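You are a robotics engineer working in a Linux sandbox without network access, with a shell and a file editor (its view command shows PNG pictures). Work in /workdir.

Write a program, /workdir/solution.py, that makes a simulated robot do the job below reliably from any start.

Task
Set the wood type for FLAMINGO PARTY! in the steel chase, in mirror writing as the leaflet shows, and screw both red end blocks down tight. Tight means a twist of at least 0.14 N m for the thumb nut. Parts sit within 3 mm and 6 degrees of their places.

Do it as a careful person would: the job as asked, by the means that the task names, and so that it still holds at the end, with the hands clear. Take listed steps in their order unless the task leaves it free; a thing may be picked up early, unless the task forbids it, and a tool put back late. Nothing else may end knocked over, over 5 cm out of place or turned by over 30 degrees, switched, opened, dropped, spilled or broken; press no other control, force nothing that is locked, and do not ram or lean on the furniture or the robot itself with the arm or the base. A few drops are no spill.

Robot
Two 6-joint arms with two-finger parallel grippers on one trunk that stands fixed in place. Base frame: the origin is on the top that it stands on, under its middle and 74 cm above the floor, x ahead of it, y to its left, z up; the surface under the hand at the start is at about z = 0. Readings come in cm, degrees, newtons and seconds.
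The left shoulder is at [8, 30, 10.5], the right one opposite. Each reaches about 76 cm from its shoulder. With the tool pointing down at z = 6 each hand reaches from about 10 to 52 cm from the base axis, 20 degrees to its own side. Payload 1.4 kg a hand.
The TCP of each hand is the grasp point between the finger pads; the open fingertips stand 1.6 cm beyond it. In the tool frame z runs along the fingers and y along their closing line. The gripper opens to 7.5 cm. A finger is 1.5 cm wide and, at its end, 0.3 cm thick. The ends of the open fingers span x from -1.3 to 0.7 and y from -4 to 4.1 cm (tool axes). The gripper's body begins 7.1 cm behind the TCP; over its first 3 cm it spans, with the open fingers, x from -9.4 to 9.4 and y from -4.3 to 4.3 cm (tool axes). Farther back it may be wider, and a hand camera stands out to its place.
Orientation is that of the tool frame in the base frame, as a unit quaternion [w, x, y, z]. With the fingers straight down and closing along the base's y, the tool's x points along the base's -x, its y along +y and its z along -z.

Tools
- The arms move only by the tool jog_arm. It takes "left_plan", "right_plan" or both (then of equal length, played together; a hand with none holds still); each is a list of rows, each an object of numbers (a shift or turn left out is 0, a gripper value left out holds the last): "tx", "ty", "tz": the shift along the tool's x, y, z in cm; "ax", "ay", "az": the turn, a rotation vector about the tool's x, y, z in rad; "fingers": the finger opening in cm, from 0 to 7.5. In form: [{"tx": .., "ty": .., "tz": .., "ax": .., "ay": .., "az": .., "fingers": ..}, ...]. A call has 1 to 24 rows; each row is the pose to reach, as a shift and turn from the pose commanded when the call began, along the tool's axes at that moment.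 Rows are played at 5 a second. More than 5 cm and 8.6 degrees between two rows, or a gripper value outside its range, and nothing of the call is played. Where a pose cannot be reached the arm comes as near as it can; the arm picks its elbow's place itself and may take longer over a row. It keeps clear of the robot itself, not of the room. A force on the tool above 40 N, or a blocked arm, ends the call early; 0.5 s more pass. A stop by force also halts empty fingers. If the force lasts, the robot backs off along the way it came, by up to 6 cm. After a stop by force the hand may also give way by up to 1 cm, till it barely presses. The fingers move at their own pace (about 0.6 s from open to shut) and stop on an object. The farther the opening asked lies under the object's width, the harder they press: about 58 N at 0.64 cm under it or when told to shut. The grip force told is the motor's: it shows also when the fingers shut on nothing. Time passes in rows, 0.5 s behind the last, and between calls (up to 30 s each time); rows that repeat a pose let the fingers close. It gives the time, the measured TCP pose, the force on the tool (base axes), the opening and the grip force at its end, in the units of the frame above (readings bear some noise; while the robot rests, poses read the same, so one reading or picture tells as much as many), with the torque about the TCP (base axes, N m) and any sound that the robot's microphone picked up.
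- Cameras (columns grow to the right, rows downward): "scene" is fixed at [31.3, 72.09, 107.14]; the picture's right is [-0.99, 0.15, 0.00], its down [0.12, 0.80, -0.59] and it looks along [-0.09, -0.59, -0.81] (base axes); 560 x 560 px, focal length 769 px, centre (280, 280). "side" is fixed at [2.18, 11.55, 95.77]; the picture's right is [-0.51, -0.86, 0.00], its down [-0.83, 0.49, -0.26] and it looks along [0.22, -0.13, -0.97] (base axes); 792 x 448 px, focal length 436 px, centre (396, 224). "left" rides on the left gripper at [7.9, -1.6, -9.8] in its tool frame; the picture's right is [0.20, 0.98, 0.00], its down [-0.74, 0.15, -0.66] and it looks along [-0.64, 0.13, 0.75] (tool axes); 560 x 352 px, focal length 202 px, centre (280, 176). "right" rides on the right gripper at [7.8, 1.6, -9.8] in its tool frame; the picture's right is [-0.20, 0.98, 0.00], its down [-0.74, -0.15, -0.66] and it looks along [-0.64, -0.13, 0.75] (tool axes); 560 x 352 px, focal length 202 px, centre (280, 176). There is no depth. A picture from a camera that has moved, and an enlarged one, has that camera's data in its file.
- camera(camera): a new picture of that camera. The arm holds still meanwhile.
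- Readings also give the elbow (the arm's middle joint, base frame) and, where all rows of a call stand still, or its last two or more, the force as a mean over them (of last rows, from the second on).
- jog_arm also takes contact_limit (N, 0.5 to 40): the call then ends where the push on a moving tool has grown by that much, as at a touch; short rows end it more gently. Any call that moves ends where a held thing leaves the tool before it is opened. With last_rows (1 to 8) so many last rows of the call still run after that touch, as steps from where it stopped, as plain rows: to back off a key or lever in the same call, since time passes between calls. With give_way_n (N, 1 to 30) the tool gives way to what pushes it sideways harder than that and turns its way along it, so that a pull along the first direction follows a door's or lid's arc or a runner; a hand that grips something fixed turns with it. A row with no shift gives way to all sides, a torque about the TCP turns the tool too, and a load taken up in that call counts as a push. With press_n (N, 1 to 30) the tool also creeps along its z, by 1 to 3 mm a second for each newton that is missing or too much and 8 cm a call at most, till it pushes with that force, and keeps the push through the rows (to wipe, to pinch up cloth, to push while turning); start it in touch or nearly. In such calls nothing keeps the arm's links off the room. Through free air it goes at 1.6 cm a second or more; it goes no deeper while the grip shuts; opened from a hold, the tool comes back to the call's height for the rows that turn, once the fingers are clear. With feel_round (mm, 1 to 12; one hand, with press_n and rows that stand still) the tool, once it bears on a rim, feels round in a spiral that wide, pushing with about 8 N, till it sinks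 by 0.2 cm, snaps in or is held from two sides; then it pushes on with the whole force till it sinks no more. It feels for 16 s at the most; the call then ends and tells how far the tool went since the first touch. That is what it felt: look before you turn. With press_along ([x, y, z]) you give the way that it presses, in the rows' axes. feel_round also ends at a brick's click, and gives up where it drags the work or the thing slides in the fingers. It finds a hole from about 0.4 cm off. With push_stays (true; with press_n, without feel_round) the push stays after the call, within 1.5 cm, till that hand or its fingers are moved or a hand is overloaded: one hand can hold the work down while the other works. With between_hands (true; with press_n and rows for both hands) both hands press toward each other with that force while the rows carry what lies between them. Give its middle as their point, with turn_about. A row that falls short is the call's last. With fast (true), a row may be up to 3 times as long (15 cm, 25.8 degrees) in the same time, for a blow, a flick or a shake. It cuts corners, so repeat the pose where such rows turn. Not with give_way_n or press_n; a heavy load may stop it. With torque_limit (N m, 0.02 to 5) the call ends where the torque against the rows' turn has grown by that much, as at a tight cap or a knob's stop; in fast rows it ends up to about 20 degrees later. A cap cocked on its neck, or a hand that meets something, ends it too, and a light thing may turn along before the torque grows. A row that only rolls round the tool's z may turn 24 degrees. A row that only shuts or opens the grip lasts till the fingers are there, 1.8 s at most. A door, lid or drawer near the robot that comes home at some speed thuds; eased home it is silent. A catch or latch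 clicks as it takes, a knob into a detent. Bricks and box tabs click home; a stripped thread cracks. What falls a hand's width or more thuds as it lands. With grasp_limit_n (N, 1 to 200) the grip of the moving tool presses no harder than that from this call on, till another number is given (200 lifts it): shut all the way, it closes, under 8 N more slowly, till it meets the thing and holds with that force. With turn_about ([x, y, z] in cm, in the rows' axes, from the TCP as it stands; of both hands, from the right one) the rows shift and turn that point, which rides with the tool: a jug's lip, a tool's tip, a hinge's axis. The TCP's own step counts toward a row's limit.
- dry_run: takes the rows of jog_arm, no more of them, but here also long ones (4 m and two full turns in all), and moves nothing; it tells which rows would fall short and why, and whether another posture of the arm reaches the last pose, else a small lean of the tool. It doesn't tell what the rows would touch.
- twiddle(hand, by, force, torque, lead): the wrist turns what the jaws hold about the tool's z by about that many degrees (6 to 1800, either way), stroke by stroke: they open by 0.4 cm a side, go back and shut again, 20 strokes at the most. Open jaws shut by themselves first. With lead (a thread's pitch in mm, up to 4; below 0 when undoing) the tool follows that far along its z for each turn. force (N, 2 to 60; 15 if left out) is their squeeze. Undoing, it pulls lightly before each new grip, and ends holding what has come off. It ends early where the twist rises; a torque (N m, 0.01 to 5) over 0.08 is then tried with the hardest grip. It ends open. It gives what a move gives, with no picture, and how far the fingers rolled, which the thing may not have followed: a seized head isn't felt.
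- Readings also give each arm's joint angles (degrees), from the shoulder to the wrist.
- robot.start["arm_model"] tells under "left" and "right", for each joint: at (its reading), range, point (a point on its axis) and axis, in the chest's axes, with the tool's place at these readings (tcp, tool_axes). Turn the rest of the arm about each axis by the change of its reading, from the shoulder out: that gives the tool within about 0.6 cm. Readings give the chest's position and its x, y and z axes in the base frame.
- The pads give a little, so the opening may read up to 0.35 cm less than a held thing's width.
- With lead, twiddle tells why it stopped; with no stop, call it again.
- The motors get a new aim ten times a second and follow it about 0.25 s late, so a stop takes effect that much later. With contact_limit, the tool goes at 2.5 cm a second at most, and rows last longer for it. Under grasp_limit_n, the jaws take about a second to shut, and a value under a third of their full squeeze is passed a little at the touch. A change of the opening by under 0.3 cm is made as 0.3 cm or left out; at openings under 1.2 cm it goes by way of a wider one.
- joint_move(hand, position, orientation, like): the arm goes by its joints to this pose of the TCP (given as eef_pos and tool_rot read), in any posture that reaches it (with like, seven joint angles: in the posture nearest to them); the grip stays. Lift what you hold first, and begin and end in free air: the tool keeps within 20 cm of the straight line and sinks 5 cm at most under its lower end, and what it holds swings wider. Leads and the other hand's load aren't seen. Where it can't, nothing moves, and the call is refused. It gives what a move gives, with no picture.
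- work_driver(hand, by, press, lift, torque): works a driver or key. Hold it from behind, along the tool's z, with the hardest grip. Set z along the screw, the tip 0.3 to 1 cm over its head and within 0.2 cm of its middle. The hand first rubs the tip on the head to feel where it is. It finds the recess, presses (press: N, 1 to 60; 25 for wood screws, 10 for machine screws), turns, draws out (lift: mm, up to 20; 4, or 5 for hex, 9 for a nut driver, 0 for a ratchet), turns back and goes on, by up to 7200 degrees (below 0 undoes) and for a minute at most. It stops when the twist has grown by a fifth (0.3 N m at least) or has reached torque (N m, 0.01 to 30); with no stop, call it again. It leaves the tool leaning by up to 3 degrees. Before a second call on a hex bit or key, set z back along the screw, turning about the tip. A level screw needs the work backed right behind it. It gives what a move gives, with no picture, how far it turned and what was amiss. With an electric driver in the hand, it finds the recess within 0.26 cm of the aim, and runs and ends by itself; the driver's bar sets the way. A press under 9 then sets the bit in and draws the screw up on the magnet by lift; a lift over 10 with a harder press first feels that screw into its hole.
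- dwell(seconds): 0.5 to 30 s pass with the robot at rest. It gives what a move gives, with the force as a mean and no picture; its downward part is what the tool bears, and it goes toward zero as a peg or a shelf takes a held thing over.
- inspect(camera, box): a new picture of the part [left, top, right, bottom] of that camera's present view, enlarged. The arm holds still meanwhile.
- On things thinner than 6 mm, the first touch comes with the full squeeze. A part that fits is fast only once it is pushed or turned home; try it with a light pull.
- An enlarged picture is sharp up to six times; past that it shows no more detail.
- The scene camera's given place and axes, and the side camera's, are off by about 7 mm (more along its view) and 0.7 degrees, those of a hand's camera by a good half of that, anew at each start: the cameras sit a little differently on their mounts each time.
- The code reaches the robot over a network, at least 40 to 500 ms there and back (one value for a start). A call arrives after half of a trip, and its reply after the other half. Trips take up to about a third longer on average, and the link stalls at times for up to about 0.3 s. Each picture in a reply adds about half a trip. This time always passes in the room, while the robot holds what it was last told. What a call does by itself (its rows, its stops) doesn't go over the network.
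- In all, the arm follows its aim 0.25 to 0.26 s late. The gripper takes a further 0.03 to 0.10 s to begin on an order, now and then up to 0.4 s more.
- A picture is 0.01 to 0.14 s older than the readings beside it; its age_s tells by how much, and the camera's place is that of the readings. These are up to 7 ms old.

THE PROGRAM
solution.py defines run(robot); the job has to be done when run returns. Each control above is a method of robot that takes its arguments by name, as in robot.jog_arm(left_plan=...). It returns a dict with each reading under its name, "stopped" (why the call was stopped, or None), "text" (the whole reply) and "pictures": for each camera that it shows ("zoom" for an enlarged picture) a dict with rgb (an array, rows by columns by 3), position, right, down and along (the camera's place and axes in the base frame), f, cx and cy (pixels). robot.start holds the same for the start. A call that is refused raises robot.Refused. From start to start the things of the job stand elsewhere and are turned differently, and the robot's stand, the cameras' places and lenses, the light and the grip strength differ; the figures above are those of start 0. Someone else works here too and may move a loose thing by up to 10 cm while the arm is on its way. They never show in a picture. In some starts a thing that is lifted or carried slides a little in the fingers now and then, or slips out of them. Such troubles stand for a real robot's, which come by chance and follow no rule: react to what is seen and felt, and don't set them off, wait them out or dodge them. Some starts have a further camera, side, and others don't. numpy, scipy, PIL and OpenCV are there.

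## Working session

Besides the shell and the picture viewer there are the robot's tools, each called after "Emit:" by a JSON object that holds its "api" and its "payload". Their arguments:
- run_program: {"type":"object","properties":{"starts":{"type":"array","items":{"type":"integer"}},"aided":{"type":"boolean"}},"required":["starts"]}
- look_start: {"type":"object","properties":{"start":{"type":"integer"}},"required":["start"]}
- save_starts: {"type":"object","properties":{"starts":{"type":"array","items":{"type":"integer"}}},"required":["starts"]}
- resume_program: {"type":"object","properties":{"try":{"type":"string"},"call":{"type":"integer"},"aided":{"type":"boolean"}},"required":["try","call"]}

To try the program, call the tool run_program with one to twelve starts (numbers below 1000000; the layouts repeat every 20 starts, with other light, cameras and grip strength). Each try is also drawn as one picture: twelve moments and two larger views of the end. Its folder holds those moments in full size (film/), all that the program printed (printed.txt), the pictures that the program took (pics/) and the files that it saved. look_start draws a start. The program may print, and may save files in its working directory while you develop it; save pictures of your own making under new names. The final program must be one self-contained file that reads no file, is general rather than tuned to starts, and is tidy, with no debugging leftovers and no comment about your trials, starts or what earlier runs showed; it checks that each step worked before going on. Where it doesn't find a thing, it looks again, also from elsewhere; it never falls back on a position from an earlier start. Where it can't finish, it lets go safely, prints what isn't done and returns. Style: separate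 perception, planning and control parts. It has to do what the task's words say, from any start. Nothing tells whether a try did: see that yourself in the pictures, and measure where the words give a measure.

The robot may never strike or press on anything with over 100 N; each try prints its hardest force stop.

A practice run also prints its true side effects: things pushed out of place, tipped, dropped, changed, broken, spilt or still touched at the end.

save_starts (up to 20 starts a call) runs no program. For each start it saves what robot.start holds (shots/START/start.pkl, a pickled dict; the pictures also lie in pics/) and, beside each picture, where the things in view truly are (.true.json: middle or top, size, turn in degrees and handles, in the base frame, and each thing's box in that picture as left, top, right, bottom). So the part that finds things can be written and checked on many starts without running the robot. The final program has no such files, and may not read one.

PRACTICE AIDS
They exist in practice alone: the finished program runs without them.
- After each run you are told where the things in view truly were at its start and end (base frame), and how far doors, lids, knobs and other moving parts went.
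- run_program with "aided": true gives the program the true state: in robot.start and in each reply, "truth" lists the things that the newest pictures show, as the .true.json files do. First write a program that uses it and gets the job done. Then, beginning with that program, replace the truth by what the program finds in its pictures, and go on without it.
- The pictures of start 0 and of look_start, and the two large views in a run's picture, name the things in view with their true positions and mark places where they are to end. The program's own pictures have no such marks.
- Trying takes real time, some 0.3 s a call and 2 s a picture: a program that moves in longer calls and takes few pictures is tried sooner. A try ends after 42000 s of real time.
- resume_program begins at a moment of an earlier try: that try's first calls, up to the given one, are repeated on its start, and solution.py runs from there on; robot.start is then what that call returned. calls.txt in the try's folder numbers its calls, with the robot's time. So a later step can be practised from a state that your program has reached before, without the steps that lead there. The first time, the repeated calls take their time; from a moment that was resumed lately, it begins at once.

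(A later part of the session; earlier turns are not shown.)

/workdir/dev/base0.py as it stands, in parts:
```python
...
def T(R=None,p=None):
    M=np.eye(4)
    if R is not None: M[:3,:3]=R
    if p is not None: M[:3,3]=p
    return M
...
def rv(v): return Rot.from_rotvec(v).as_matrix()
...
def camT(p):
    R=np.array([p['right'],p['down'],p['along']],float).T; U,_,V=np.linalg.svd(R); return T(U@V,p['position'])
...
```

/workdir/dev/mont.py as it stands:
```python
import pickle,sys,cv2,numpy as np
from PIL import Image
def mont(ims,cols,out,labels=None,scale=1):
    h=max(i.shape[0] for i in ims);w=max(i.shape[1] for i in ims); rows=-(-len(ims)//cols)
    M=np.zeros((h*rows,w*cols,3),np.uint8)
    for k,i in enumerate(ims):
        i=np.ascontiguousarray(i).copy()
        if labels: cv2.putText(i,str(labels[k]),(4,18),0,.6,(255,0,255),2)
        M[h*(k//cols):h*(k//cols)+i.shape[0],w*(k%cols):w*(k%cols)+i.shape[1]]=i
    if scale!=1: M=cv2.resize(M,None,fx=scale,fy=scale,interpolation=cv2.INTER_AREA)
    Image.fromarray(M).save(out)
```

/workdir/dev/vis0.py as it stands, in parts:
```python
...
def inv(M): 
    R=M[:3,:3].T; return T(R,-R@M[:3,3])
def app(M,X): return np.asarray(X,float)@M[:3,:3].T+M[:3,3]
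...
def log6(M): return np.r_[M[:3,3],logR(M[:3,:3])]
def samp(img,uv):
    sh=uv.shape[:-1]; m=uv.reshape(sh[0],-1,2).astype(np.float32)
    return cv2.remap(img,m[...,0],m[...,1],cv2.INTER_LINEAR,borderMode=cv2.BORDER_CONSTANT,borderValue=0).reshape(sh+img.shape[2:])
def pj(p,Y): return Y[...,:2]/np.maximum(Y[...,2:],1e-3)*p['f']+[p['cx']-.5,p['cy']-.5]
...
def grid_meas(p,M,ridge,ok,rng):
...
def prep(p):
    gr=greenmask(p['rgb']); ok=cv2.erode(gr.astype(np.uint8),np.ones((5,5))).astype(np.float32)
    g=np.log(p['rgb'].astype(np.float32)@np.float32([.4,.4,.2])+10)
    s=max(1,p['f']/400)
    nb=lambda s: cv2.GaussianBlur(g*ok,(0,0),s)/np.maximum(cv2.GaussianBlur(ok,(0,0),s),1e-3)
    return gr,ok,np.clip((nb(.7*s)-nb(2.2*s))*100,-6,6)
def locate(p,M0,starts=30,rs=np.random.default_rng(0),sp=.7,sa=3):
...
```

View /workdir/pics/m1.png

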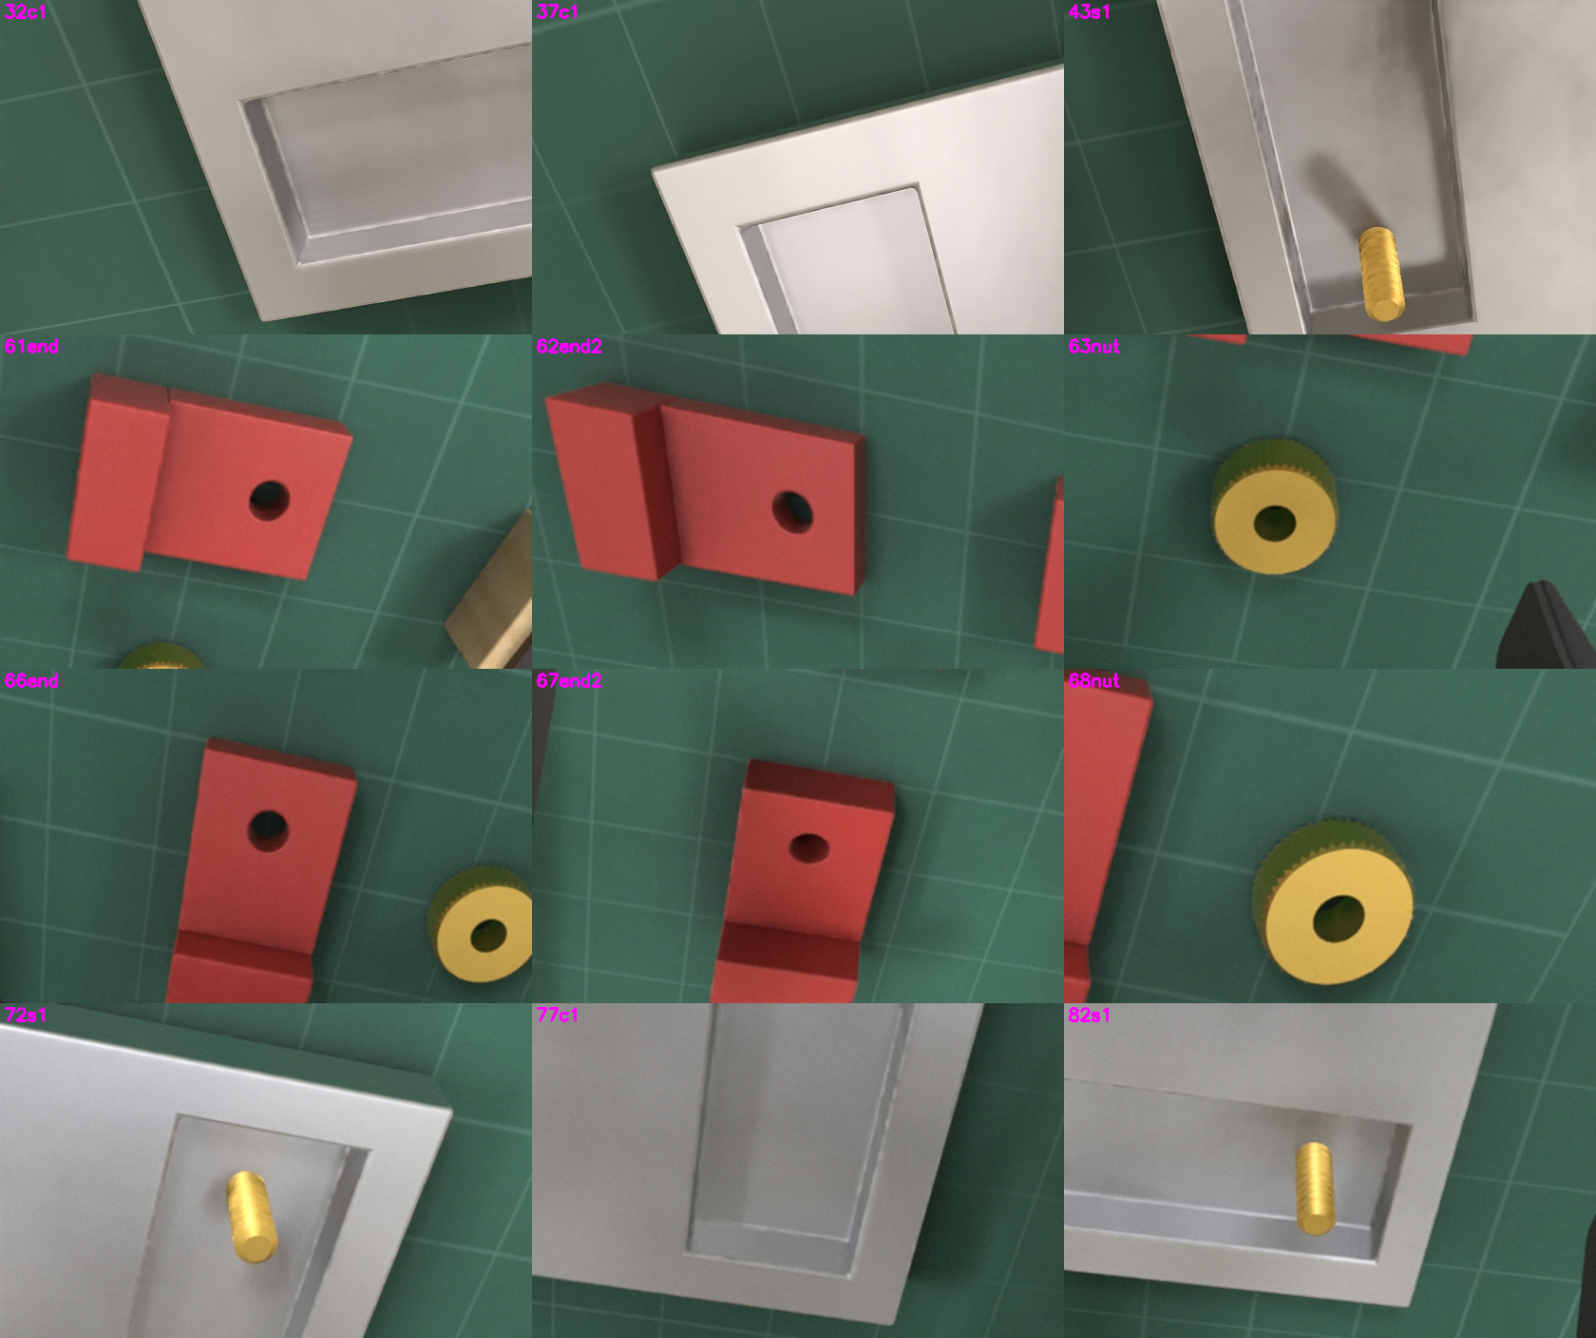

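View /workdir/pics/m2.png

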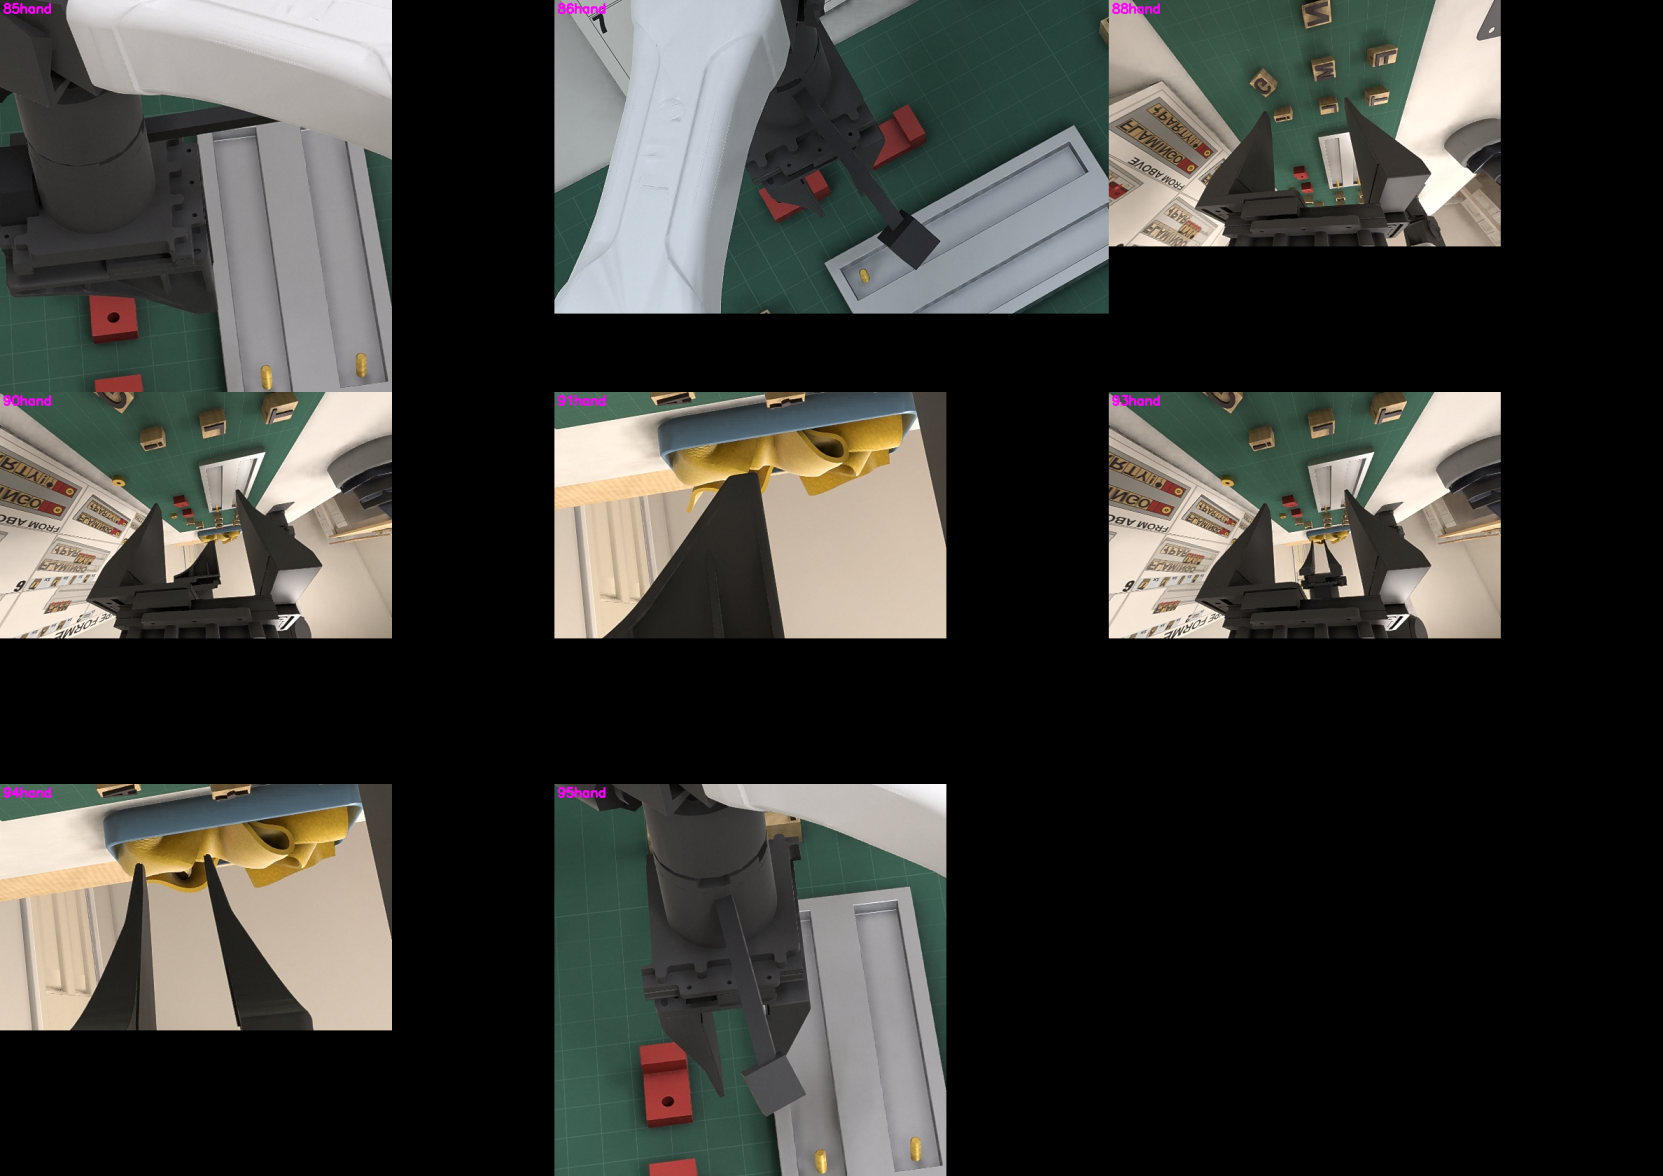

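```bash
cd /workdir/dev; cat > t6.py <<'E'
from vis0 import *
L=pickle.load(open('../runs/005_start0/log.pkl','rb'))
W=T(None,[31.2,.7,.6]); V=[]
for i,e in enumerate(L):
    if e['kind']!='pic' or e['tag']=='hand' or e['tag'].startswith('fing'): continue
    p=e['pic'];C=camT(p)
    if e['tag']=='full':
        if i<18: continue
        b=locate(p,inv(C)@W); Ct=inv(b[1]); C0=C; print(i,b[2:]); V.append((i,'full',p,Ct))
    else:
        C2=Ct@inv(C0)@C; M=inv(C2); gr,ok,ridge=prep(p)
        X,n,c,y,N=grid_meas(p,M,ridge,ok,5); r=c-(pj(p,app(M,X))*n).sum(1)
        print('   ',i,e['tag'],'f %.0f'%p['f'],len(r),'med px %.2f'%(np.median(np.abs(r)) if len(r) else -1),log6(inv(C0)@C).round(3)) if i%4==0 else 0
        V.append((i,e['tag'],p,C2))
pickle.dump(V,open('views.pkl','wb'))
E
python3 t6.py
cat > t7.py <<'E'
from vis0 import *
from scipy.optimize import least_squares
from mont import mont
V=pickle.load(open('views.pkl','rb'))
def poly(P,step=.15,closed=True):
    P=np.array(P,float); out=[]
    for a,b in zip(P,np.roll(P,-1,0)) if closed else zip(P[:-1],P[1:]):
        out.append((a,b))
    return out
def rect(x0,x1,y0,y1,z): return poly([[x0,y0,z],[x1,y0,z],[x1,y1,z],[x0,y1,z]])
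def circ(x,y,z,r,n=24): a=np.arange(n)*2*np.pi/n; return poly(np.c_[x+r/np.cos(np.pi/n)**.67*np.cos(a),y+r/np.cos(np.pi/n)**.67*np.sin(a),np.full(n,z)])
def fit(model,x0,views,names,rngs=(12,6,3,2),step=.12):
    x=np.array(x0,float); S0=model(x); cnt=[max(1,int(np.linalg.norm(b-a)/step)) for a,b in S0]
    def pts(x):
        S=model(x); return np.vstack([a+(b-a)*((np.arange(n)+.5)/n)[:,None] for (a,b),n in zip(S,cnt)]),np.vstack([np.tile(b-a,(n,1)) for (a,b),n in zip(S,cnt)])
    for rng in rngs:
        X,D=pts(x); ms=[]
        for i,tag,p,C in views:
            M=inv(C); u=pj(p,app(M,X)); d=pj(p,app(M,X+D*1e-3))-u; d/=np.linalg.norm(d,axis=1)[:,None]; n=np.c_[-d[:,1],d[:,0]]
            k=np.where((u[:,0]>rng+3)&(u[:,0]<557-rng)&(u[:,1]>rng+3)&(u[:,1]<349-rng))[0]
            if not len(k): continue
            o=np.arange(-rng-1,rng+1.01,.5); img=cv2.GaussianBlur(p['rgb'].astype(np.float32),(0,0),.8)
            pr=sum(samp(img,u[k,None]+n[k,None]*o[None,:,None]+d[k,None]*t) for t in(-2,0,2))/3
            g=np.linalg.norm(pr[:,2:]-pr[:,:-2],axis=2); o=o[1:-1]; j=np.arange(len(k)); a=np.argmax(g*np.exp(-(o/rng)**2/2),1).clip(1,len(o)-2)
            y0,y1,y2=g[j,a-1],g[j,a],g[j,a+1]; off=o[a]+np.clip(.25*(y0-y2)/np.minimum(y0-2*y1+y2,-1e-6),-1,1); v=y1>5
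            ms.append((p,M,k[v],n[k][v],((u[k]*n[k]).sum(1)+off)[v]))
        def res(x):
            X,_=pts(x); return np.concatenate([c-(pj(p,app(M,X[k]))*n).sum(1) for p,M,k,n,c in ms]+[(x-x0)*.3])
        o=least_squares(res,x,loss='cauchy',f_scale=rng/4); x=o.x
    print({a:round(float(b),3) for a,b in zip(names.split(),x)},'med',np.median(np.abs(o.fun)).round(2))
    ims=[]
    for i,tag,p,C in views:
        im=p['rgb'].copy()
        for a,b in model(x):
            u=pj(p,app(inv(C),np.array([a,b]))); cv2.line(im,*[tuple(int(v*16) for v in q) for q in np.clip(u,-5e3,5e3)],(0,255,255),1,cv2.LINE_AA,4)
        ims.append(im)
    return x,ims
def place(S,x,y,yaw): M=T(rv([0,0,np.radians(yaw)]),[x,y,0]); return [(app(M,a),app(M,b)) for a,b in S]
def sel(*t): return [v for v in V if v[1] in t]
if __name__=='__main__':
    def chase(x):
        cx,cy,yaw,hw,hl,H,p,w,ya,yb,sy,sz,sr=x
        S=rect(-hw,hw,-hl,hl,H)+rect(p-w/2,p+w/2,ya,yb,H)+rect(-p-w/2,-p+w/2,ya,yb,H)+circ(p,sy,sz,sr)+circ(-p,sy,sz,sr)
        return place(S,cx,cy,yaw)
    vs=sel('c1','c2','s1','s2','chaseL','chaseR')
    x,i1=fit(chase,[-5,0,0,5,10.4,1.1,2.7,2.75,-9.6,9.6,8.3,2.25,.25],vs,'cx cy yaw hw hl H p w ya yb sy sz sr',rngs=(20,12,6,3,2))
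    def end(x):
        cx,cy,yaw,w,l1,l2,h1,h2,r,l0=x
        return place(rect(-w/2,w/2,-l1,l0,h1)[:3]+rect(-w/2,w/2,-l2,-l1,h2)+circ(0,0,h1,r)+rect(-w/2,w/2,-l1,l0,h1)[3:],cx,cy,yaw)
    x,i2=fit(end,[6,11.1,0,2.6,2.0,3.3,.9,2.1,.35,1.1],sel('end'),'cx cy yaw w l1 l2 h1 h2 r l0',rngs=(30,20,12,6,3,2))
    x,i3=fit(end,[6,3.1,0,2.6,2.0,3.3,.9,2.1,.35,1.1],sel('end2'),'cx cy yaw w l1 l2 h1 h2 r l0',rngs=(30,20,12,6,3,2))
    x,i4=fit(lambda x:circ(x[0],x[1],x[2],x[3])+circ(x[0],x[1],x[2],x[4]),[10.4,10,1,.9,.3],sel('nut'),'x y h R r',rngs=(40,20,12,6,3,2))
    mont([im for im,v in zip(i1,vs) if v[1] in('c1','s1')]+i2+i3+i4,4,'../pics/m1.png',scale=.8)
E
python3 t7.py
```

```text
18 (np.int64(239), np.int64(280), np.float64(0.12052773508166581), 52, 52, 0)
    20 L f 1048 17 med px 0.92 [0. 0. 0. 0. 0. 0.]
    24 ! f 1188 25 med px 0.82 [0. 0. 0. 0. 0. 0.]
26 (np.int64(220), np.int64(293), np.float64(0.131072513675349), 55, 56, 0)
    28 T f 1003 16 med px 1.13 [0. 0. 0. 0. 0. 0.]
30 (np.int64(269), np.int64(325), np.float64(0.13175665965636085), 52, 53, 0)
    32 c1 f 1188 12 med px 0.93 [0. 0. 0. 0. 0. 0.]
35 (np.int64(154), np.int64(184), np.float64(0.12413226310701475), 32, 32, 0)
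    36 chaseR f 433 55 med px 0.19 [0. 0. 0. 0. 0. 0.]
41 (np.int64(180), np.int64(201), np.float64(0.11208055264232186), 49, 49, 0)
    44 s2 f 1188 0 med px -1.00 [0. 0. 0. 0. 0. 0.]
48 (np.int64(221), np.int64(255), np.float64(0.15127666130018014), 51, 53, 0)
    52 A f 1181 37 med px 0.76 [0. 0. 0. 0. 0. 0.]
55 (np.int64(219), np.int64(277), np.float64(0.18161498900599327), 48, 48, 0)
    56 P f 995 14 med px 0.25 [ 0.  0.  0. -0. -0.  0.]
60 (np.int64(212), np.int64(248), np.float64(0.11859663804469278), 49, 50, 0)
65 (np.int64(186), np.int64(238), np.float64(0.16742643441386917), 37, 36, 0)
    68 nut f 1188 13 med px 0.30 [ 0.  0.  0. -0.  0.  0.]
70 (np.int64(145), np.int64(177), np.float64(0.16478622198121684), 36, 36, 0)
    72 s1 f 1168 5 med px 1.05 [0. 0. 0. 0. 0. 0.]
75 (np.int64(141), np.int64(198), np.float64(0.1687006601677581), 45, 44, 0)
    76 chaseR f 552 49 med px 0.74 [ 0.   -0.01  0.    0.   -0.   -0.  ]
80 (np.int64(199), np.int64(282), np.float64(0.18212896709663084), 51, 51, 0)
{'cx': -5.011, 'cy': 0.187, 'yaw': -0.023, 'hw': 4.985, 'hl': 10.359, 'H': 1.258, 'p': 2.7, 'w': 2.742, 'ya': -9.415, 'yb': 9.615, 'sy': 8.312, 'sz': 2.259, 'sr': 0.202} med 0.41
{'cx': 5.987, 'cy': 10.979, 'yaw': -0.023, 'w': 2.597, 'l1': 2.107, 'l2': 3.405, 'h1': 0.886, 'h2': 1.87, 'r': 0.352, 'l0': 1.097} med 0.18
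{'cx': 5.989, 'cy': 2.965, 'yaw': -0.095, 'w': 2.598, 'l1': 2.099, 'l2': 3.386, 'h1': 0.876, 'h2': 1.885, 'r': 0.354, 'l0': 1.096} med 0.18
{'x': 10.401, 'y': 9.977, 'h': 1.014, 'R': 0.942, 'r': 0.329} med 0.25
```

View /workdir/pics/m1.png

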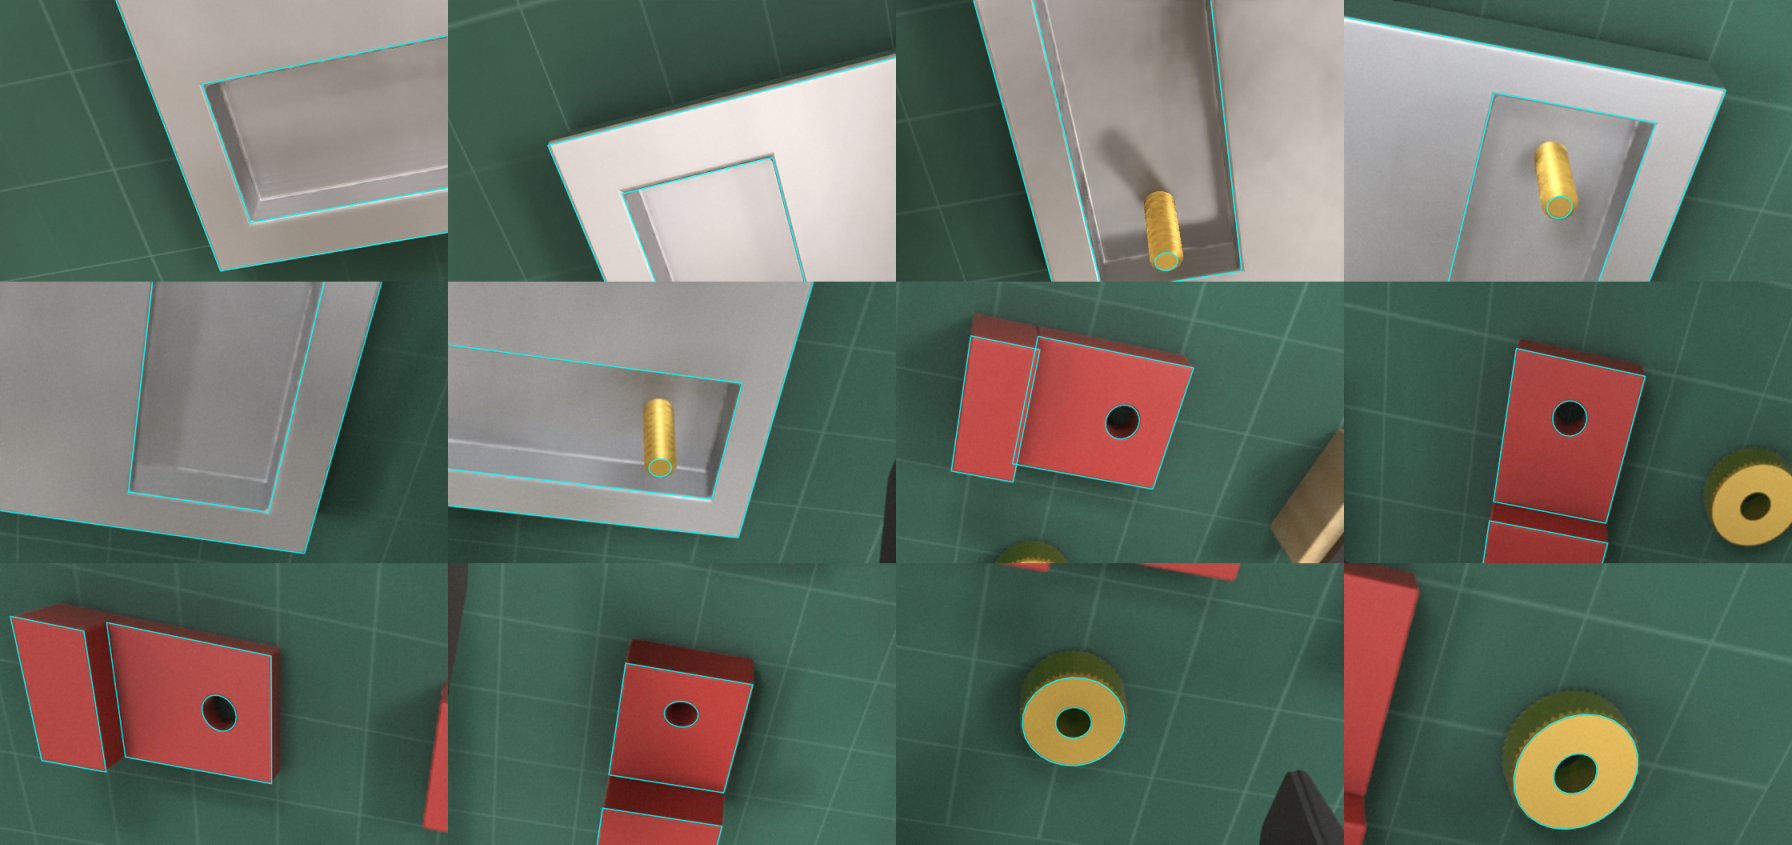

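```bash
cd /workdir/dev; cat > t8.py <<'E'
from t7 import *
# systematic offset between zoom and full picture
for cam in (0,1):
  A=[];b=[]
  for i,tag,p,C in V:
    if tag=='full' or p['f']<900 or (i>46)!=cam: continue
    M=inv(C); gr,ok,ridge=prep(p); X,n,c,y,N=grid_meas(p,M,ridge,ok,5); r=c-(pj(p,app(M,X))*n).sum(1); k=y>1.5
    A.append(n[k]);b.append(r[k])
  print('offset',np.linalg.lstsq(np.vstack(A),np.concatenate(b),rcond=None)[0])
B={'F':(21.7,-21.6,0,1.6),'L':(28.7,-16,0,1.6),'M':(28.7,-21.6,0,2.1),'N':(28.7,-27.2,0,1.8),'G':(36.6,-21.5,118,2),'!':(35.7,-16,0,1.2),'T':(21.7,-16,0,1.8),'R':(28.7,17,0,1.9),'O':(28.7,22.6,0,2),'fl':(28.7,28.2,0,2),'A':(35.7,22.6,0,2),'I':(38.1,16.8,168,1.2),'P':(21.7,17,0,1.7),'ba':(21.7,22.6,0,1.8),'Y':(21.7,28.2,0,1.9)}
ims=[];out={}
for k,(x,y,yaw,w) in B.items():
    vs=sel(k)[-1:]; C=vs[0][3]
    def model(q):
        S=rect(-1.3,1.3,-q[2]/2,q[2]/2,q[3]); Ct=app(inv(T(rv([0,0,np.radians(yaw)]),[x-31.2,y-.7,0])),C[:3,3])
        if abs(Ct[0])>1.6: s=np.sign(Ct[0])*1.3; S+=[(np.array([s,-q[2]/2,0]),np.array([s,q[2]/2,0]))]+[(np.array([s,t*q[2]/2,0]),np.array([s,t*q[2]/2,q[3]])) for t in(-1,1)]
        if abs(Ct[1])>1.6: s=np.sign(Ct[1])*q[2]/2; S+=[(np.array([-1.3,s,0]),np.array([1.3,s,0]))]+[(np.array([t*1.3,s,0]),np.array([t*1.3,s,q[3]])) for t in(-1,1)]
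        return place(S,q[0],q[1],q[4])
    print(k,end=' '); q,i=fit(model,[x-31.2,y-.7,w,2.1,yaw],vs,'x y w h yaw',rngs=(6,4,3,2)); ims+=i; out[k]=q
pickle.dump(out,open('blocks.pkl','wb'))
mont([i[:,110:450] for i in ims],5,'../pics/m1.png')
E
python3 t8.py
```

```text
offset [ 0.03 -0.16]
offset [ 0.08 -0.14]
F {'x': -9.499, 'y': -22.148, 'w': 1.337, 'h': 1.997, 'yaw': -0.044} med 0.28
L {'x': -2.492, 'y': -16.594, 'w': 1.787, 'h': 1.919, 'yaw': -0.297} med 0.32
M {'x': -2.489, 'y': -22.204, 'w': 1.873, 'h': 1.922, 'yaw': 0.125} med 0.32
N {'x': -2.493, 'y': -27.798, 'w': 1.629, 'h': 1.964, 'yaw': 0.166} med 0.22
G {'x': 5.554, 'y': -22.263, 'w': 1.953, 'h': 1.964, 'yaw': 117.744} med 0.1
! {'x': 4.513, 'y': -16.607, 'w': 1.406, 'h': 1.972, 'yaw': 0.283} med 0.23
T {'x': -9.498, 'y': -15.752, 'w': -0.0, 'h': 1.994, 'yaw': 3.461} med 0.02
R {'x': -2.492, 'y': 16.358, 'w': 1.63, 'h': 2.009, 'yaw': 0.022} med 0.31
O {'x': -2.494, 'y': 22.965, 'w': -0.001, 'h': 1.994, 'yaw': 4.585} med 0.38
fl {'x': -2.486, 'y': 27.695, 'w': 2.035, 'h': 2.006, 'yaw': -0.153} med 0.19
A {'x': 4.521, 'y': 22.103, 'w': 1.657, 'h': 1.992, 'yaw': -0.045} med 0.22
I {'x': 7.185, 'y': 17.614, 'w': -1.405, 'h': 1.836, 'yaw': 178.627} med 0.7
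P {'x': -9.51, 'y': 16.428, 'w': 1.508, 'h': 2.027, 'yaw': -0.015} med 0.15
ba {'x': -9.51, 'y': 23.765, 'w': -1.712, 'h': 2.02, 'yaw': 0.667} med 0.23
Y {'x': -9.5, 'y': 27.703, 'w': 1.873, 'h': 2.01, 'yaw': -0.137} med 0.21
```

View /workdir/pics/m1.png

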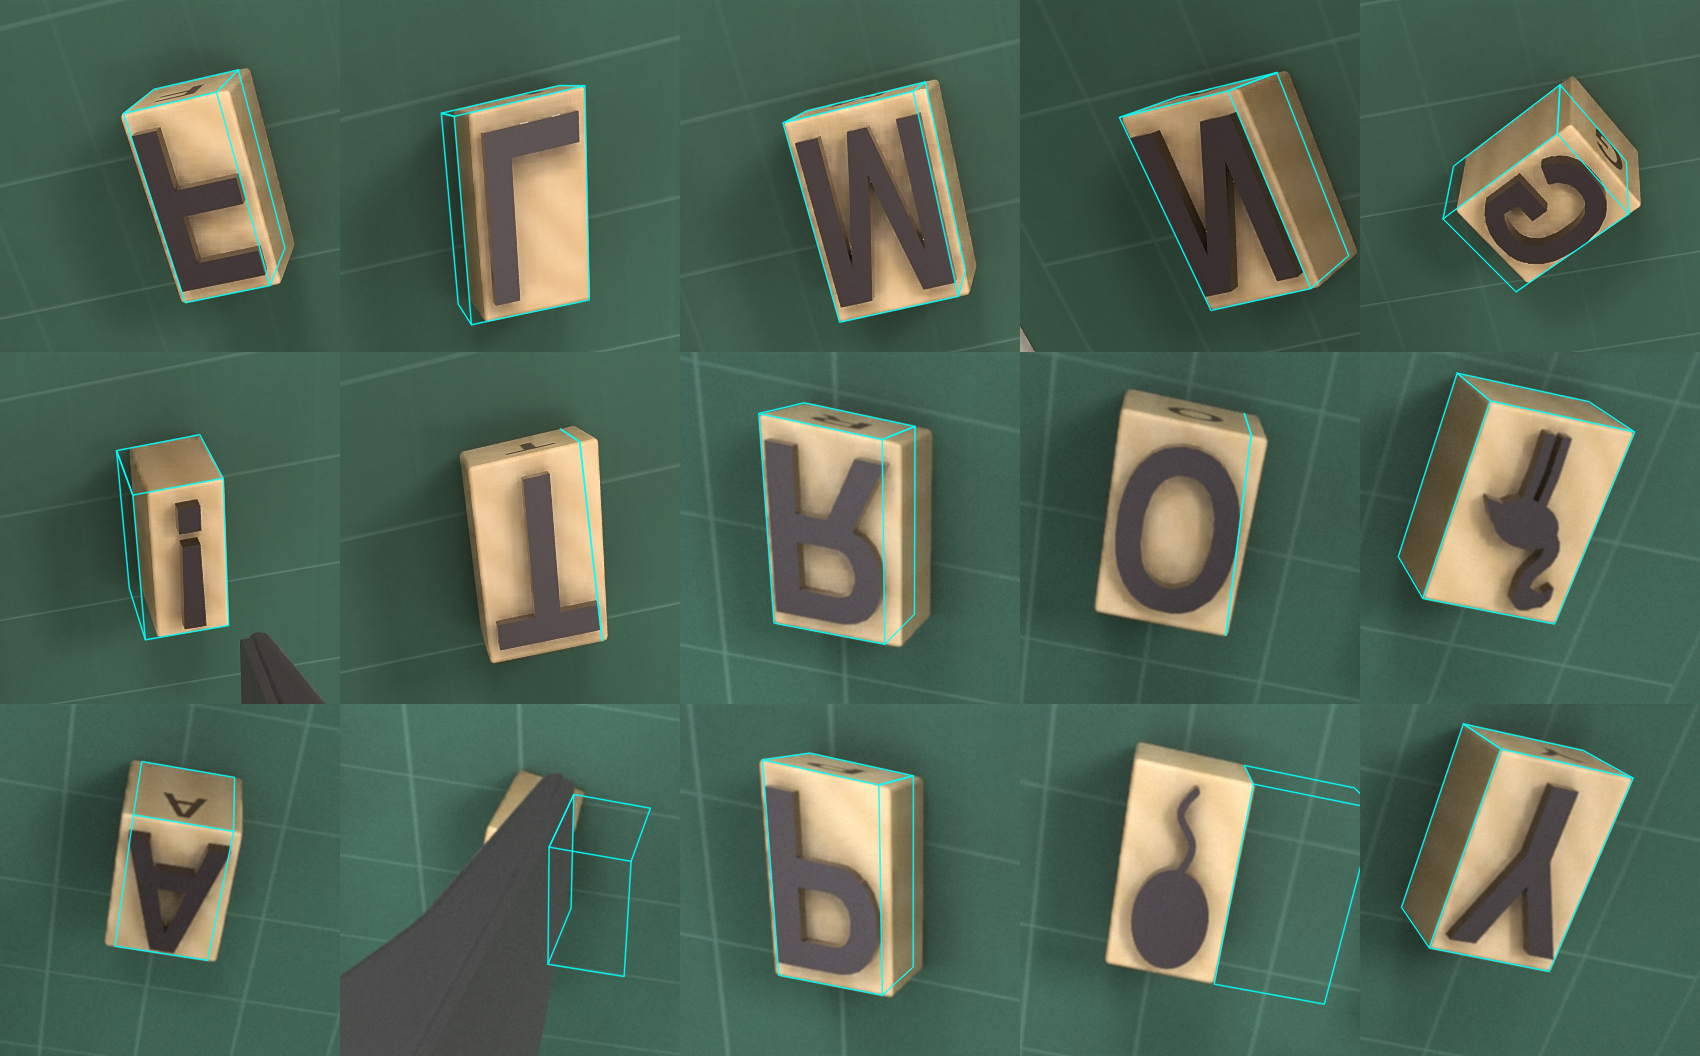

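```bash
cd /workdir/dev; sed -i 's/y-\.7/y-.5/g; s/2\.1,yaw\]/2.0,yaw]/; s/rngs=(6,4,3,2)/rngs=(4,3,2)/' t8.py; python3 t8.py | tail -15; cat > t9.py <<'E'
from t7 import *
B=pickle.load(open('blocks.pkl','rb')); ims=[]; G={}
s=120
for k,q in B.items():
    if k=='I': continue
    i,tag,p,C=sel(k)[-1]; M=T(rv([0,0,np.radians(q[4])]),[q[0],q[1],0])
    X,Y=np.meshgrid(1.4-np.arange(336)/s,1.1-np.arange(264)/s,indexing='ij')
    im=samp(p['rgb'].astype(np.float32),pj(p,app(inv(C)@M,np.dstack([X,Y,X*0+2.28]))))
    sm=cv2.GaussianBlur(im,(0,0),1); r,g,b=sm[...,0],sm[...,1],sm[...,2]
    dark=(r<125)&(r>g)&(b>g*.93); col=np.median(sm[dark],0)
    m=((b/g>(col[2]/col[1])-.11)&(r<col[0]+45)&(r>g*1.0)&(g>col[1]*.62)).astype(np.uint8)
    m=cv2.morphologyEx(m,cv2.MORPH_OPEN,np.ones((3,3))); m=cv2.morphologyEx(m,cv2.MORPH_CLOSE,np.ones((3,3)))
    cs,h=cv2.findContours(cv2.resize(m,None,fx=4,fy=4,interpolation=cv2.INTER_NEAREST),cv2.RETR_CCOMP,cv2.CHAIN_APPROX_NONE)
    P=[(cv2.approxPolyDP(c,4*(2.6 if k in 'FLMN!TAY' else 1.9),True)[:,0]-1.5)/4 for c in cs if cv2.contourArea(c)>16*500]
    o=im.astype(np.uint8).copy()
    for c in P: cv2.polylines(o,[(c*16).astype(np.int32)],True,(0,255,255),1,cv2.LINE_AA,4)
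    ims.append(o); G[k]=[np.c_[1.4-c[:,1]/s,1.1-c[:,0]/s] for c in P]
    A=np.vstack(G[k]); print(k,[len(c) for c in P],A.min(0),A.max(0))
    if k in 'FLMN!TAY': print('    ',[(c*100).round().astype(int).tolist() for c in G[k]])
pickle.dump(G,open('glyphs.pkl','wb'))
mont(ims,7,'../pics/m1.png')
E
python3 t9.py
```

```text
F {'x': -9.495, 'y': -22.087, 'w': 1.564, 'h': 1.988, 'yaw': -0.068} med 0.2
L {'x': -2.496, 'y': -16.5, 'w': 1.583, 'h': 1.958, 'yaw': -0.226} med 0.35
M {'x': -2.495, 'y': -22.104, 'w': 2.054, 'h': 1.966, 'yaw': 0.238} med 0.35
N {'x': -2.495, 'y': -27.711, 'w': 1.794, 'h': 1.971, 'yaw': 0.178} med 0.24
G {'x': 5.414, 'y': -22.012, 'w': 1.946, 'h': 1.968, 'yaw': 118.3} med 0.41
! {'x': 4.51, 'y': -16.5, 'w': 1.19, 'h': 1.979, 'yaw': 0.201} med 0.23
T {'x': -9.494, 'y': -16.476, 'w': 1.776, 'h': 1.988, 'yaw': 0.07} med 0.2
R {'x': -2.489, 'y': 16.483, 'w': 1.889, 'h': 1.995, 'yaw': -0.234} med 0.32
O {'x': -2.489, 'y': 22.09, 'w': 2.001, 'h': 2.005, 'yaw': -0.091} med 0.19
fl {'x': -2.486, 'y': 27.695, 'w': 2.035, 'h': 2.007, 'yaw': -0.149} med 0.19
A {'x': 4.521, 'y': 22.084, 'w': 1.988, 'h': 1.991, 'yaw': -0.023} med 0.17
I {'x': 6.925, 'y': 16.285, 'w': 1.211, 'h': 2.092, 'yaw': 167.421} med 0.32
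P {'x': -9.495, 'y': 16.471, 'w': 1.718, 'h': 1.977, 'yaw': -0.334} med 0.44
ba {'x': -9.504, 'y': 22.089, 'w': 1.649, 'h': 2.019, 'yaw': -0.031} med 0.15
Y {'x': -9.5, 'y': 27.703, 'w': 1.873, 'h': 2.01, 'yaw': -0.147} med 0.19
F [14] [-1.04 -0.62] [1.04 0.63]
     [[[104, 61], [76, 63], [72, 60], [73, -24], [69, -30], [8, -29], [5, -24], [4, 58], [-26, 59], [-28, -27], [-33, -30], [-103, -30], [-104, -61], [103, -62]]]
L [7] [-1.04 -0.64] [1.04 0.61]
     [[[104, -63], [104, -41], [101, -30], [-69, -29], [-72, 61], [-104, 61], [-103, -64]]]
M [23] [-1.04 -0.86] [1.04 0.87]
     [[[104, 84], [-103, 87], [-104, 59], [-99, 57], [45, 56], [52, 53], [-103, 12], [-103, -10], [-99, -14], [-23, -33], [0, -42], [48, -53], [48, -56], [-102, -56], [-104, -84], [101, -86], [104, -71], [102, -41], [-22, -6], [-44, -2], [-46, 1], [-27, 4], [102, 40]]]
N [15] [-1.04 -0.73] [1.04 0.75]
     [[[104, 73], [-103, 75], [-104, 35], [-101, 31], [9, -19], [48, -41], [-103, -41], [-104, -73], [103, -73], [104, -33], [101, -30], [-37, 34], [-48, 42], [99, 44], [104, 46]]]
G [50] [-1.02 -0.83] [1.04 0.83]
! [4, 5] [-1.04 -0.16] [1.03 0.14]
     [[[-66, 14], [-104, 14], [-104, -14], [-66, -15]], [[103, 14], [-39, 12], [-41, -11], [99, -16], [103, -14]]]
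T [13] [-1.04 -0.74] [1.04 0.73]
     [[[104, 70], [95, 73], [71, 70], [72, 30], [69, 18], [-102, 17], [-104, 14], [-103, -17], [69, -18], [71, -21], [71, -71], [76, -74], [104, -71]]]
R [22, 12] [-1.04 -0.79] [1.04 0.75]
O [24, 19] [-1.03 -0.84] [1.04 0.84]
fl [43] [-1.1  -0.67] [1.09 0.67]
A [15, 6] [-1.05 -0.79] [1.03 0.79]
     [[[103, 16], [93, 23], [-95, 79], [-104, 79], [-104, 51], [-53, 34], [-50, 19], [-52, -31], [-68, -41], [-101, -50], [-105, -56], [-104, -79], [-91, -79], [97, -22], [102, -19]], [[61, 1], [57, -5], [-7, -24], [-18, -22], [-15, 24], [32, 15]]]
P [14, 10] [-1.04 -0.69] [1.04 0.71]
ba [31] [-1.12 -0.53] [1.14 0.53]
Y [13] [-1.04 -0.75] [1.04 0.75]
     [[[104, 74], [100, 75], [-16, 17], [-100, 17], [-104, 10], [-103, -16], [-17, -17], [103, -75], [101, -41], [29, -5], [24, 2], [101, 41], [104, 48]]]
```

View /workdir/pics/m1.png

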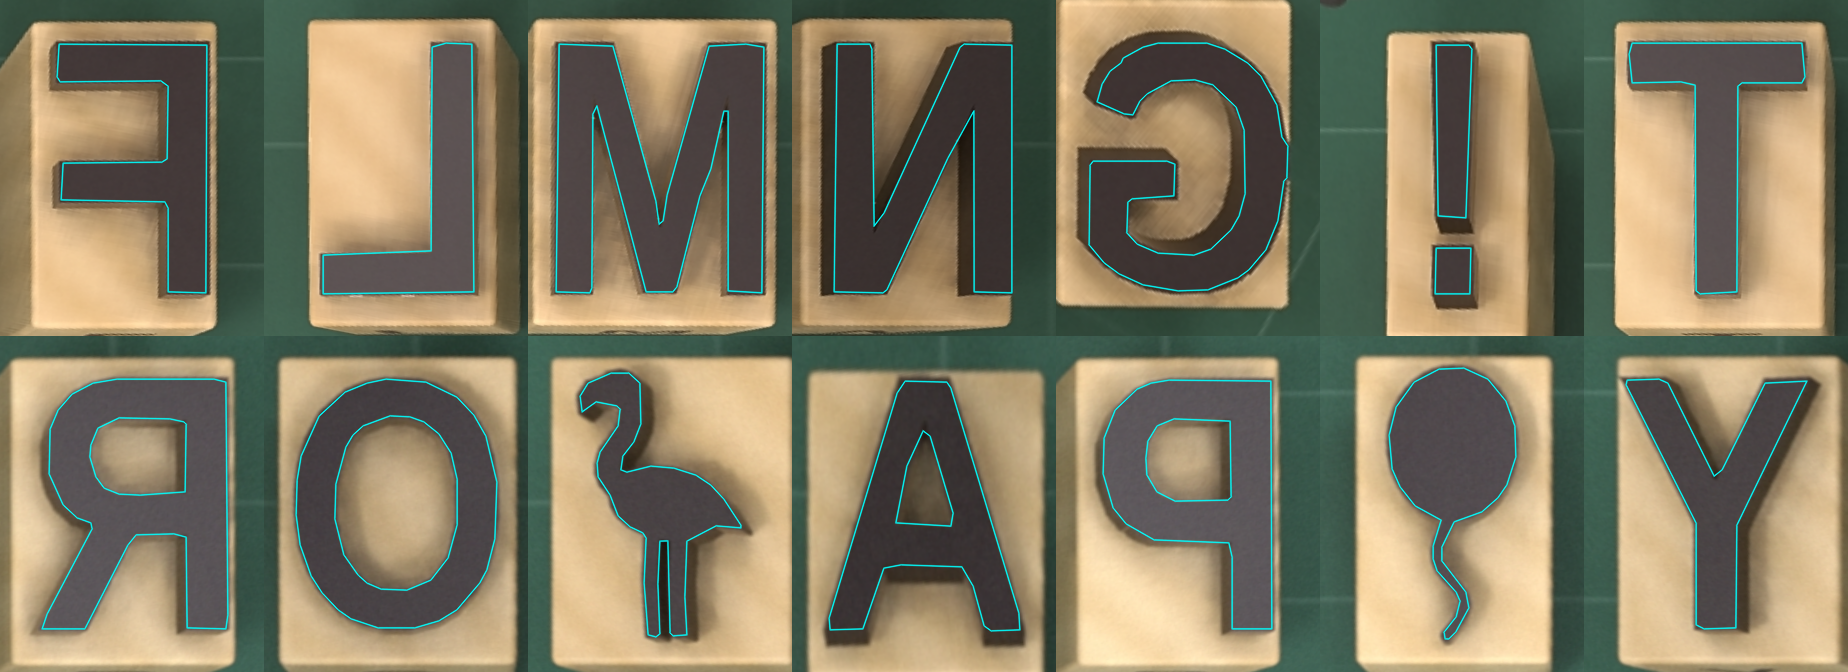

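```bash
cd /workdir/dev; python3 -c "
from mont import *
L=pickle.load(open('../runs/005_start0/log.pkl','rb'))
I=[i for i,e in enumerate(L) if e['kind']=='pic' and i<17]
g=lambda a:(255*(a/255.)**.6).astype(np.uint8)
ims=[g(L[i]['pic']['rgb']) for i in I]
mont([ims[k] for k in (0,2,4,1,3,5,6,8,9)],3,'../pics/m1.png',[L[I[k]]['tag'] for k in (0,2,4,1,3,5,6,8,9)])
"
```

```text
(no output)
```

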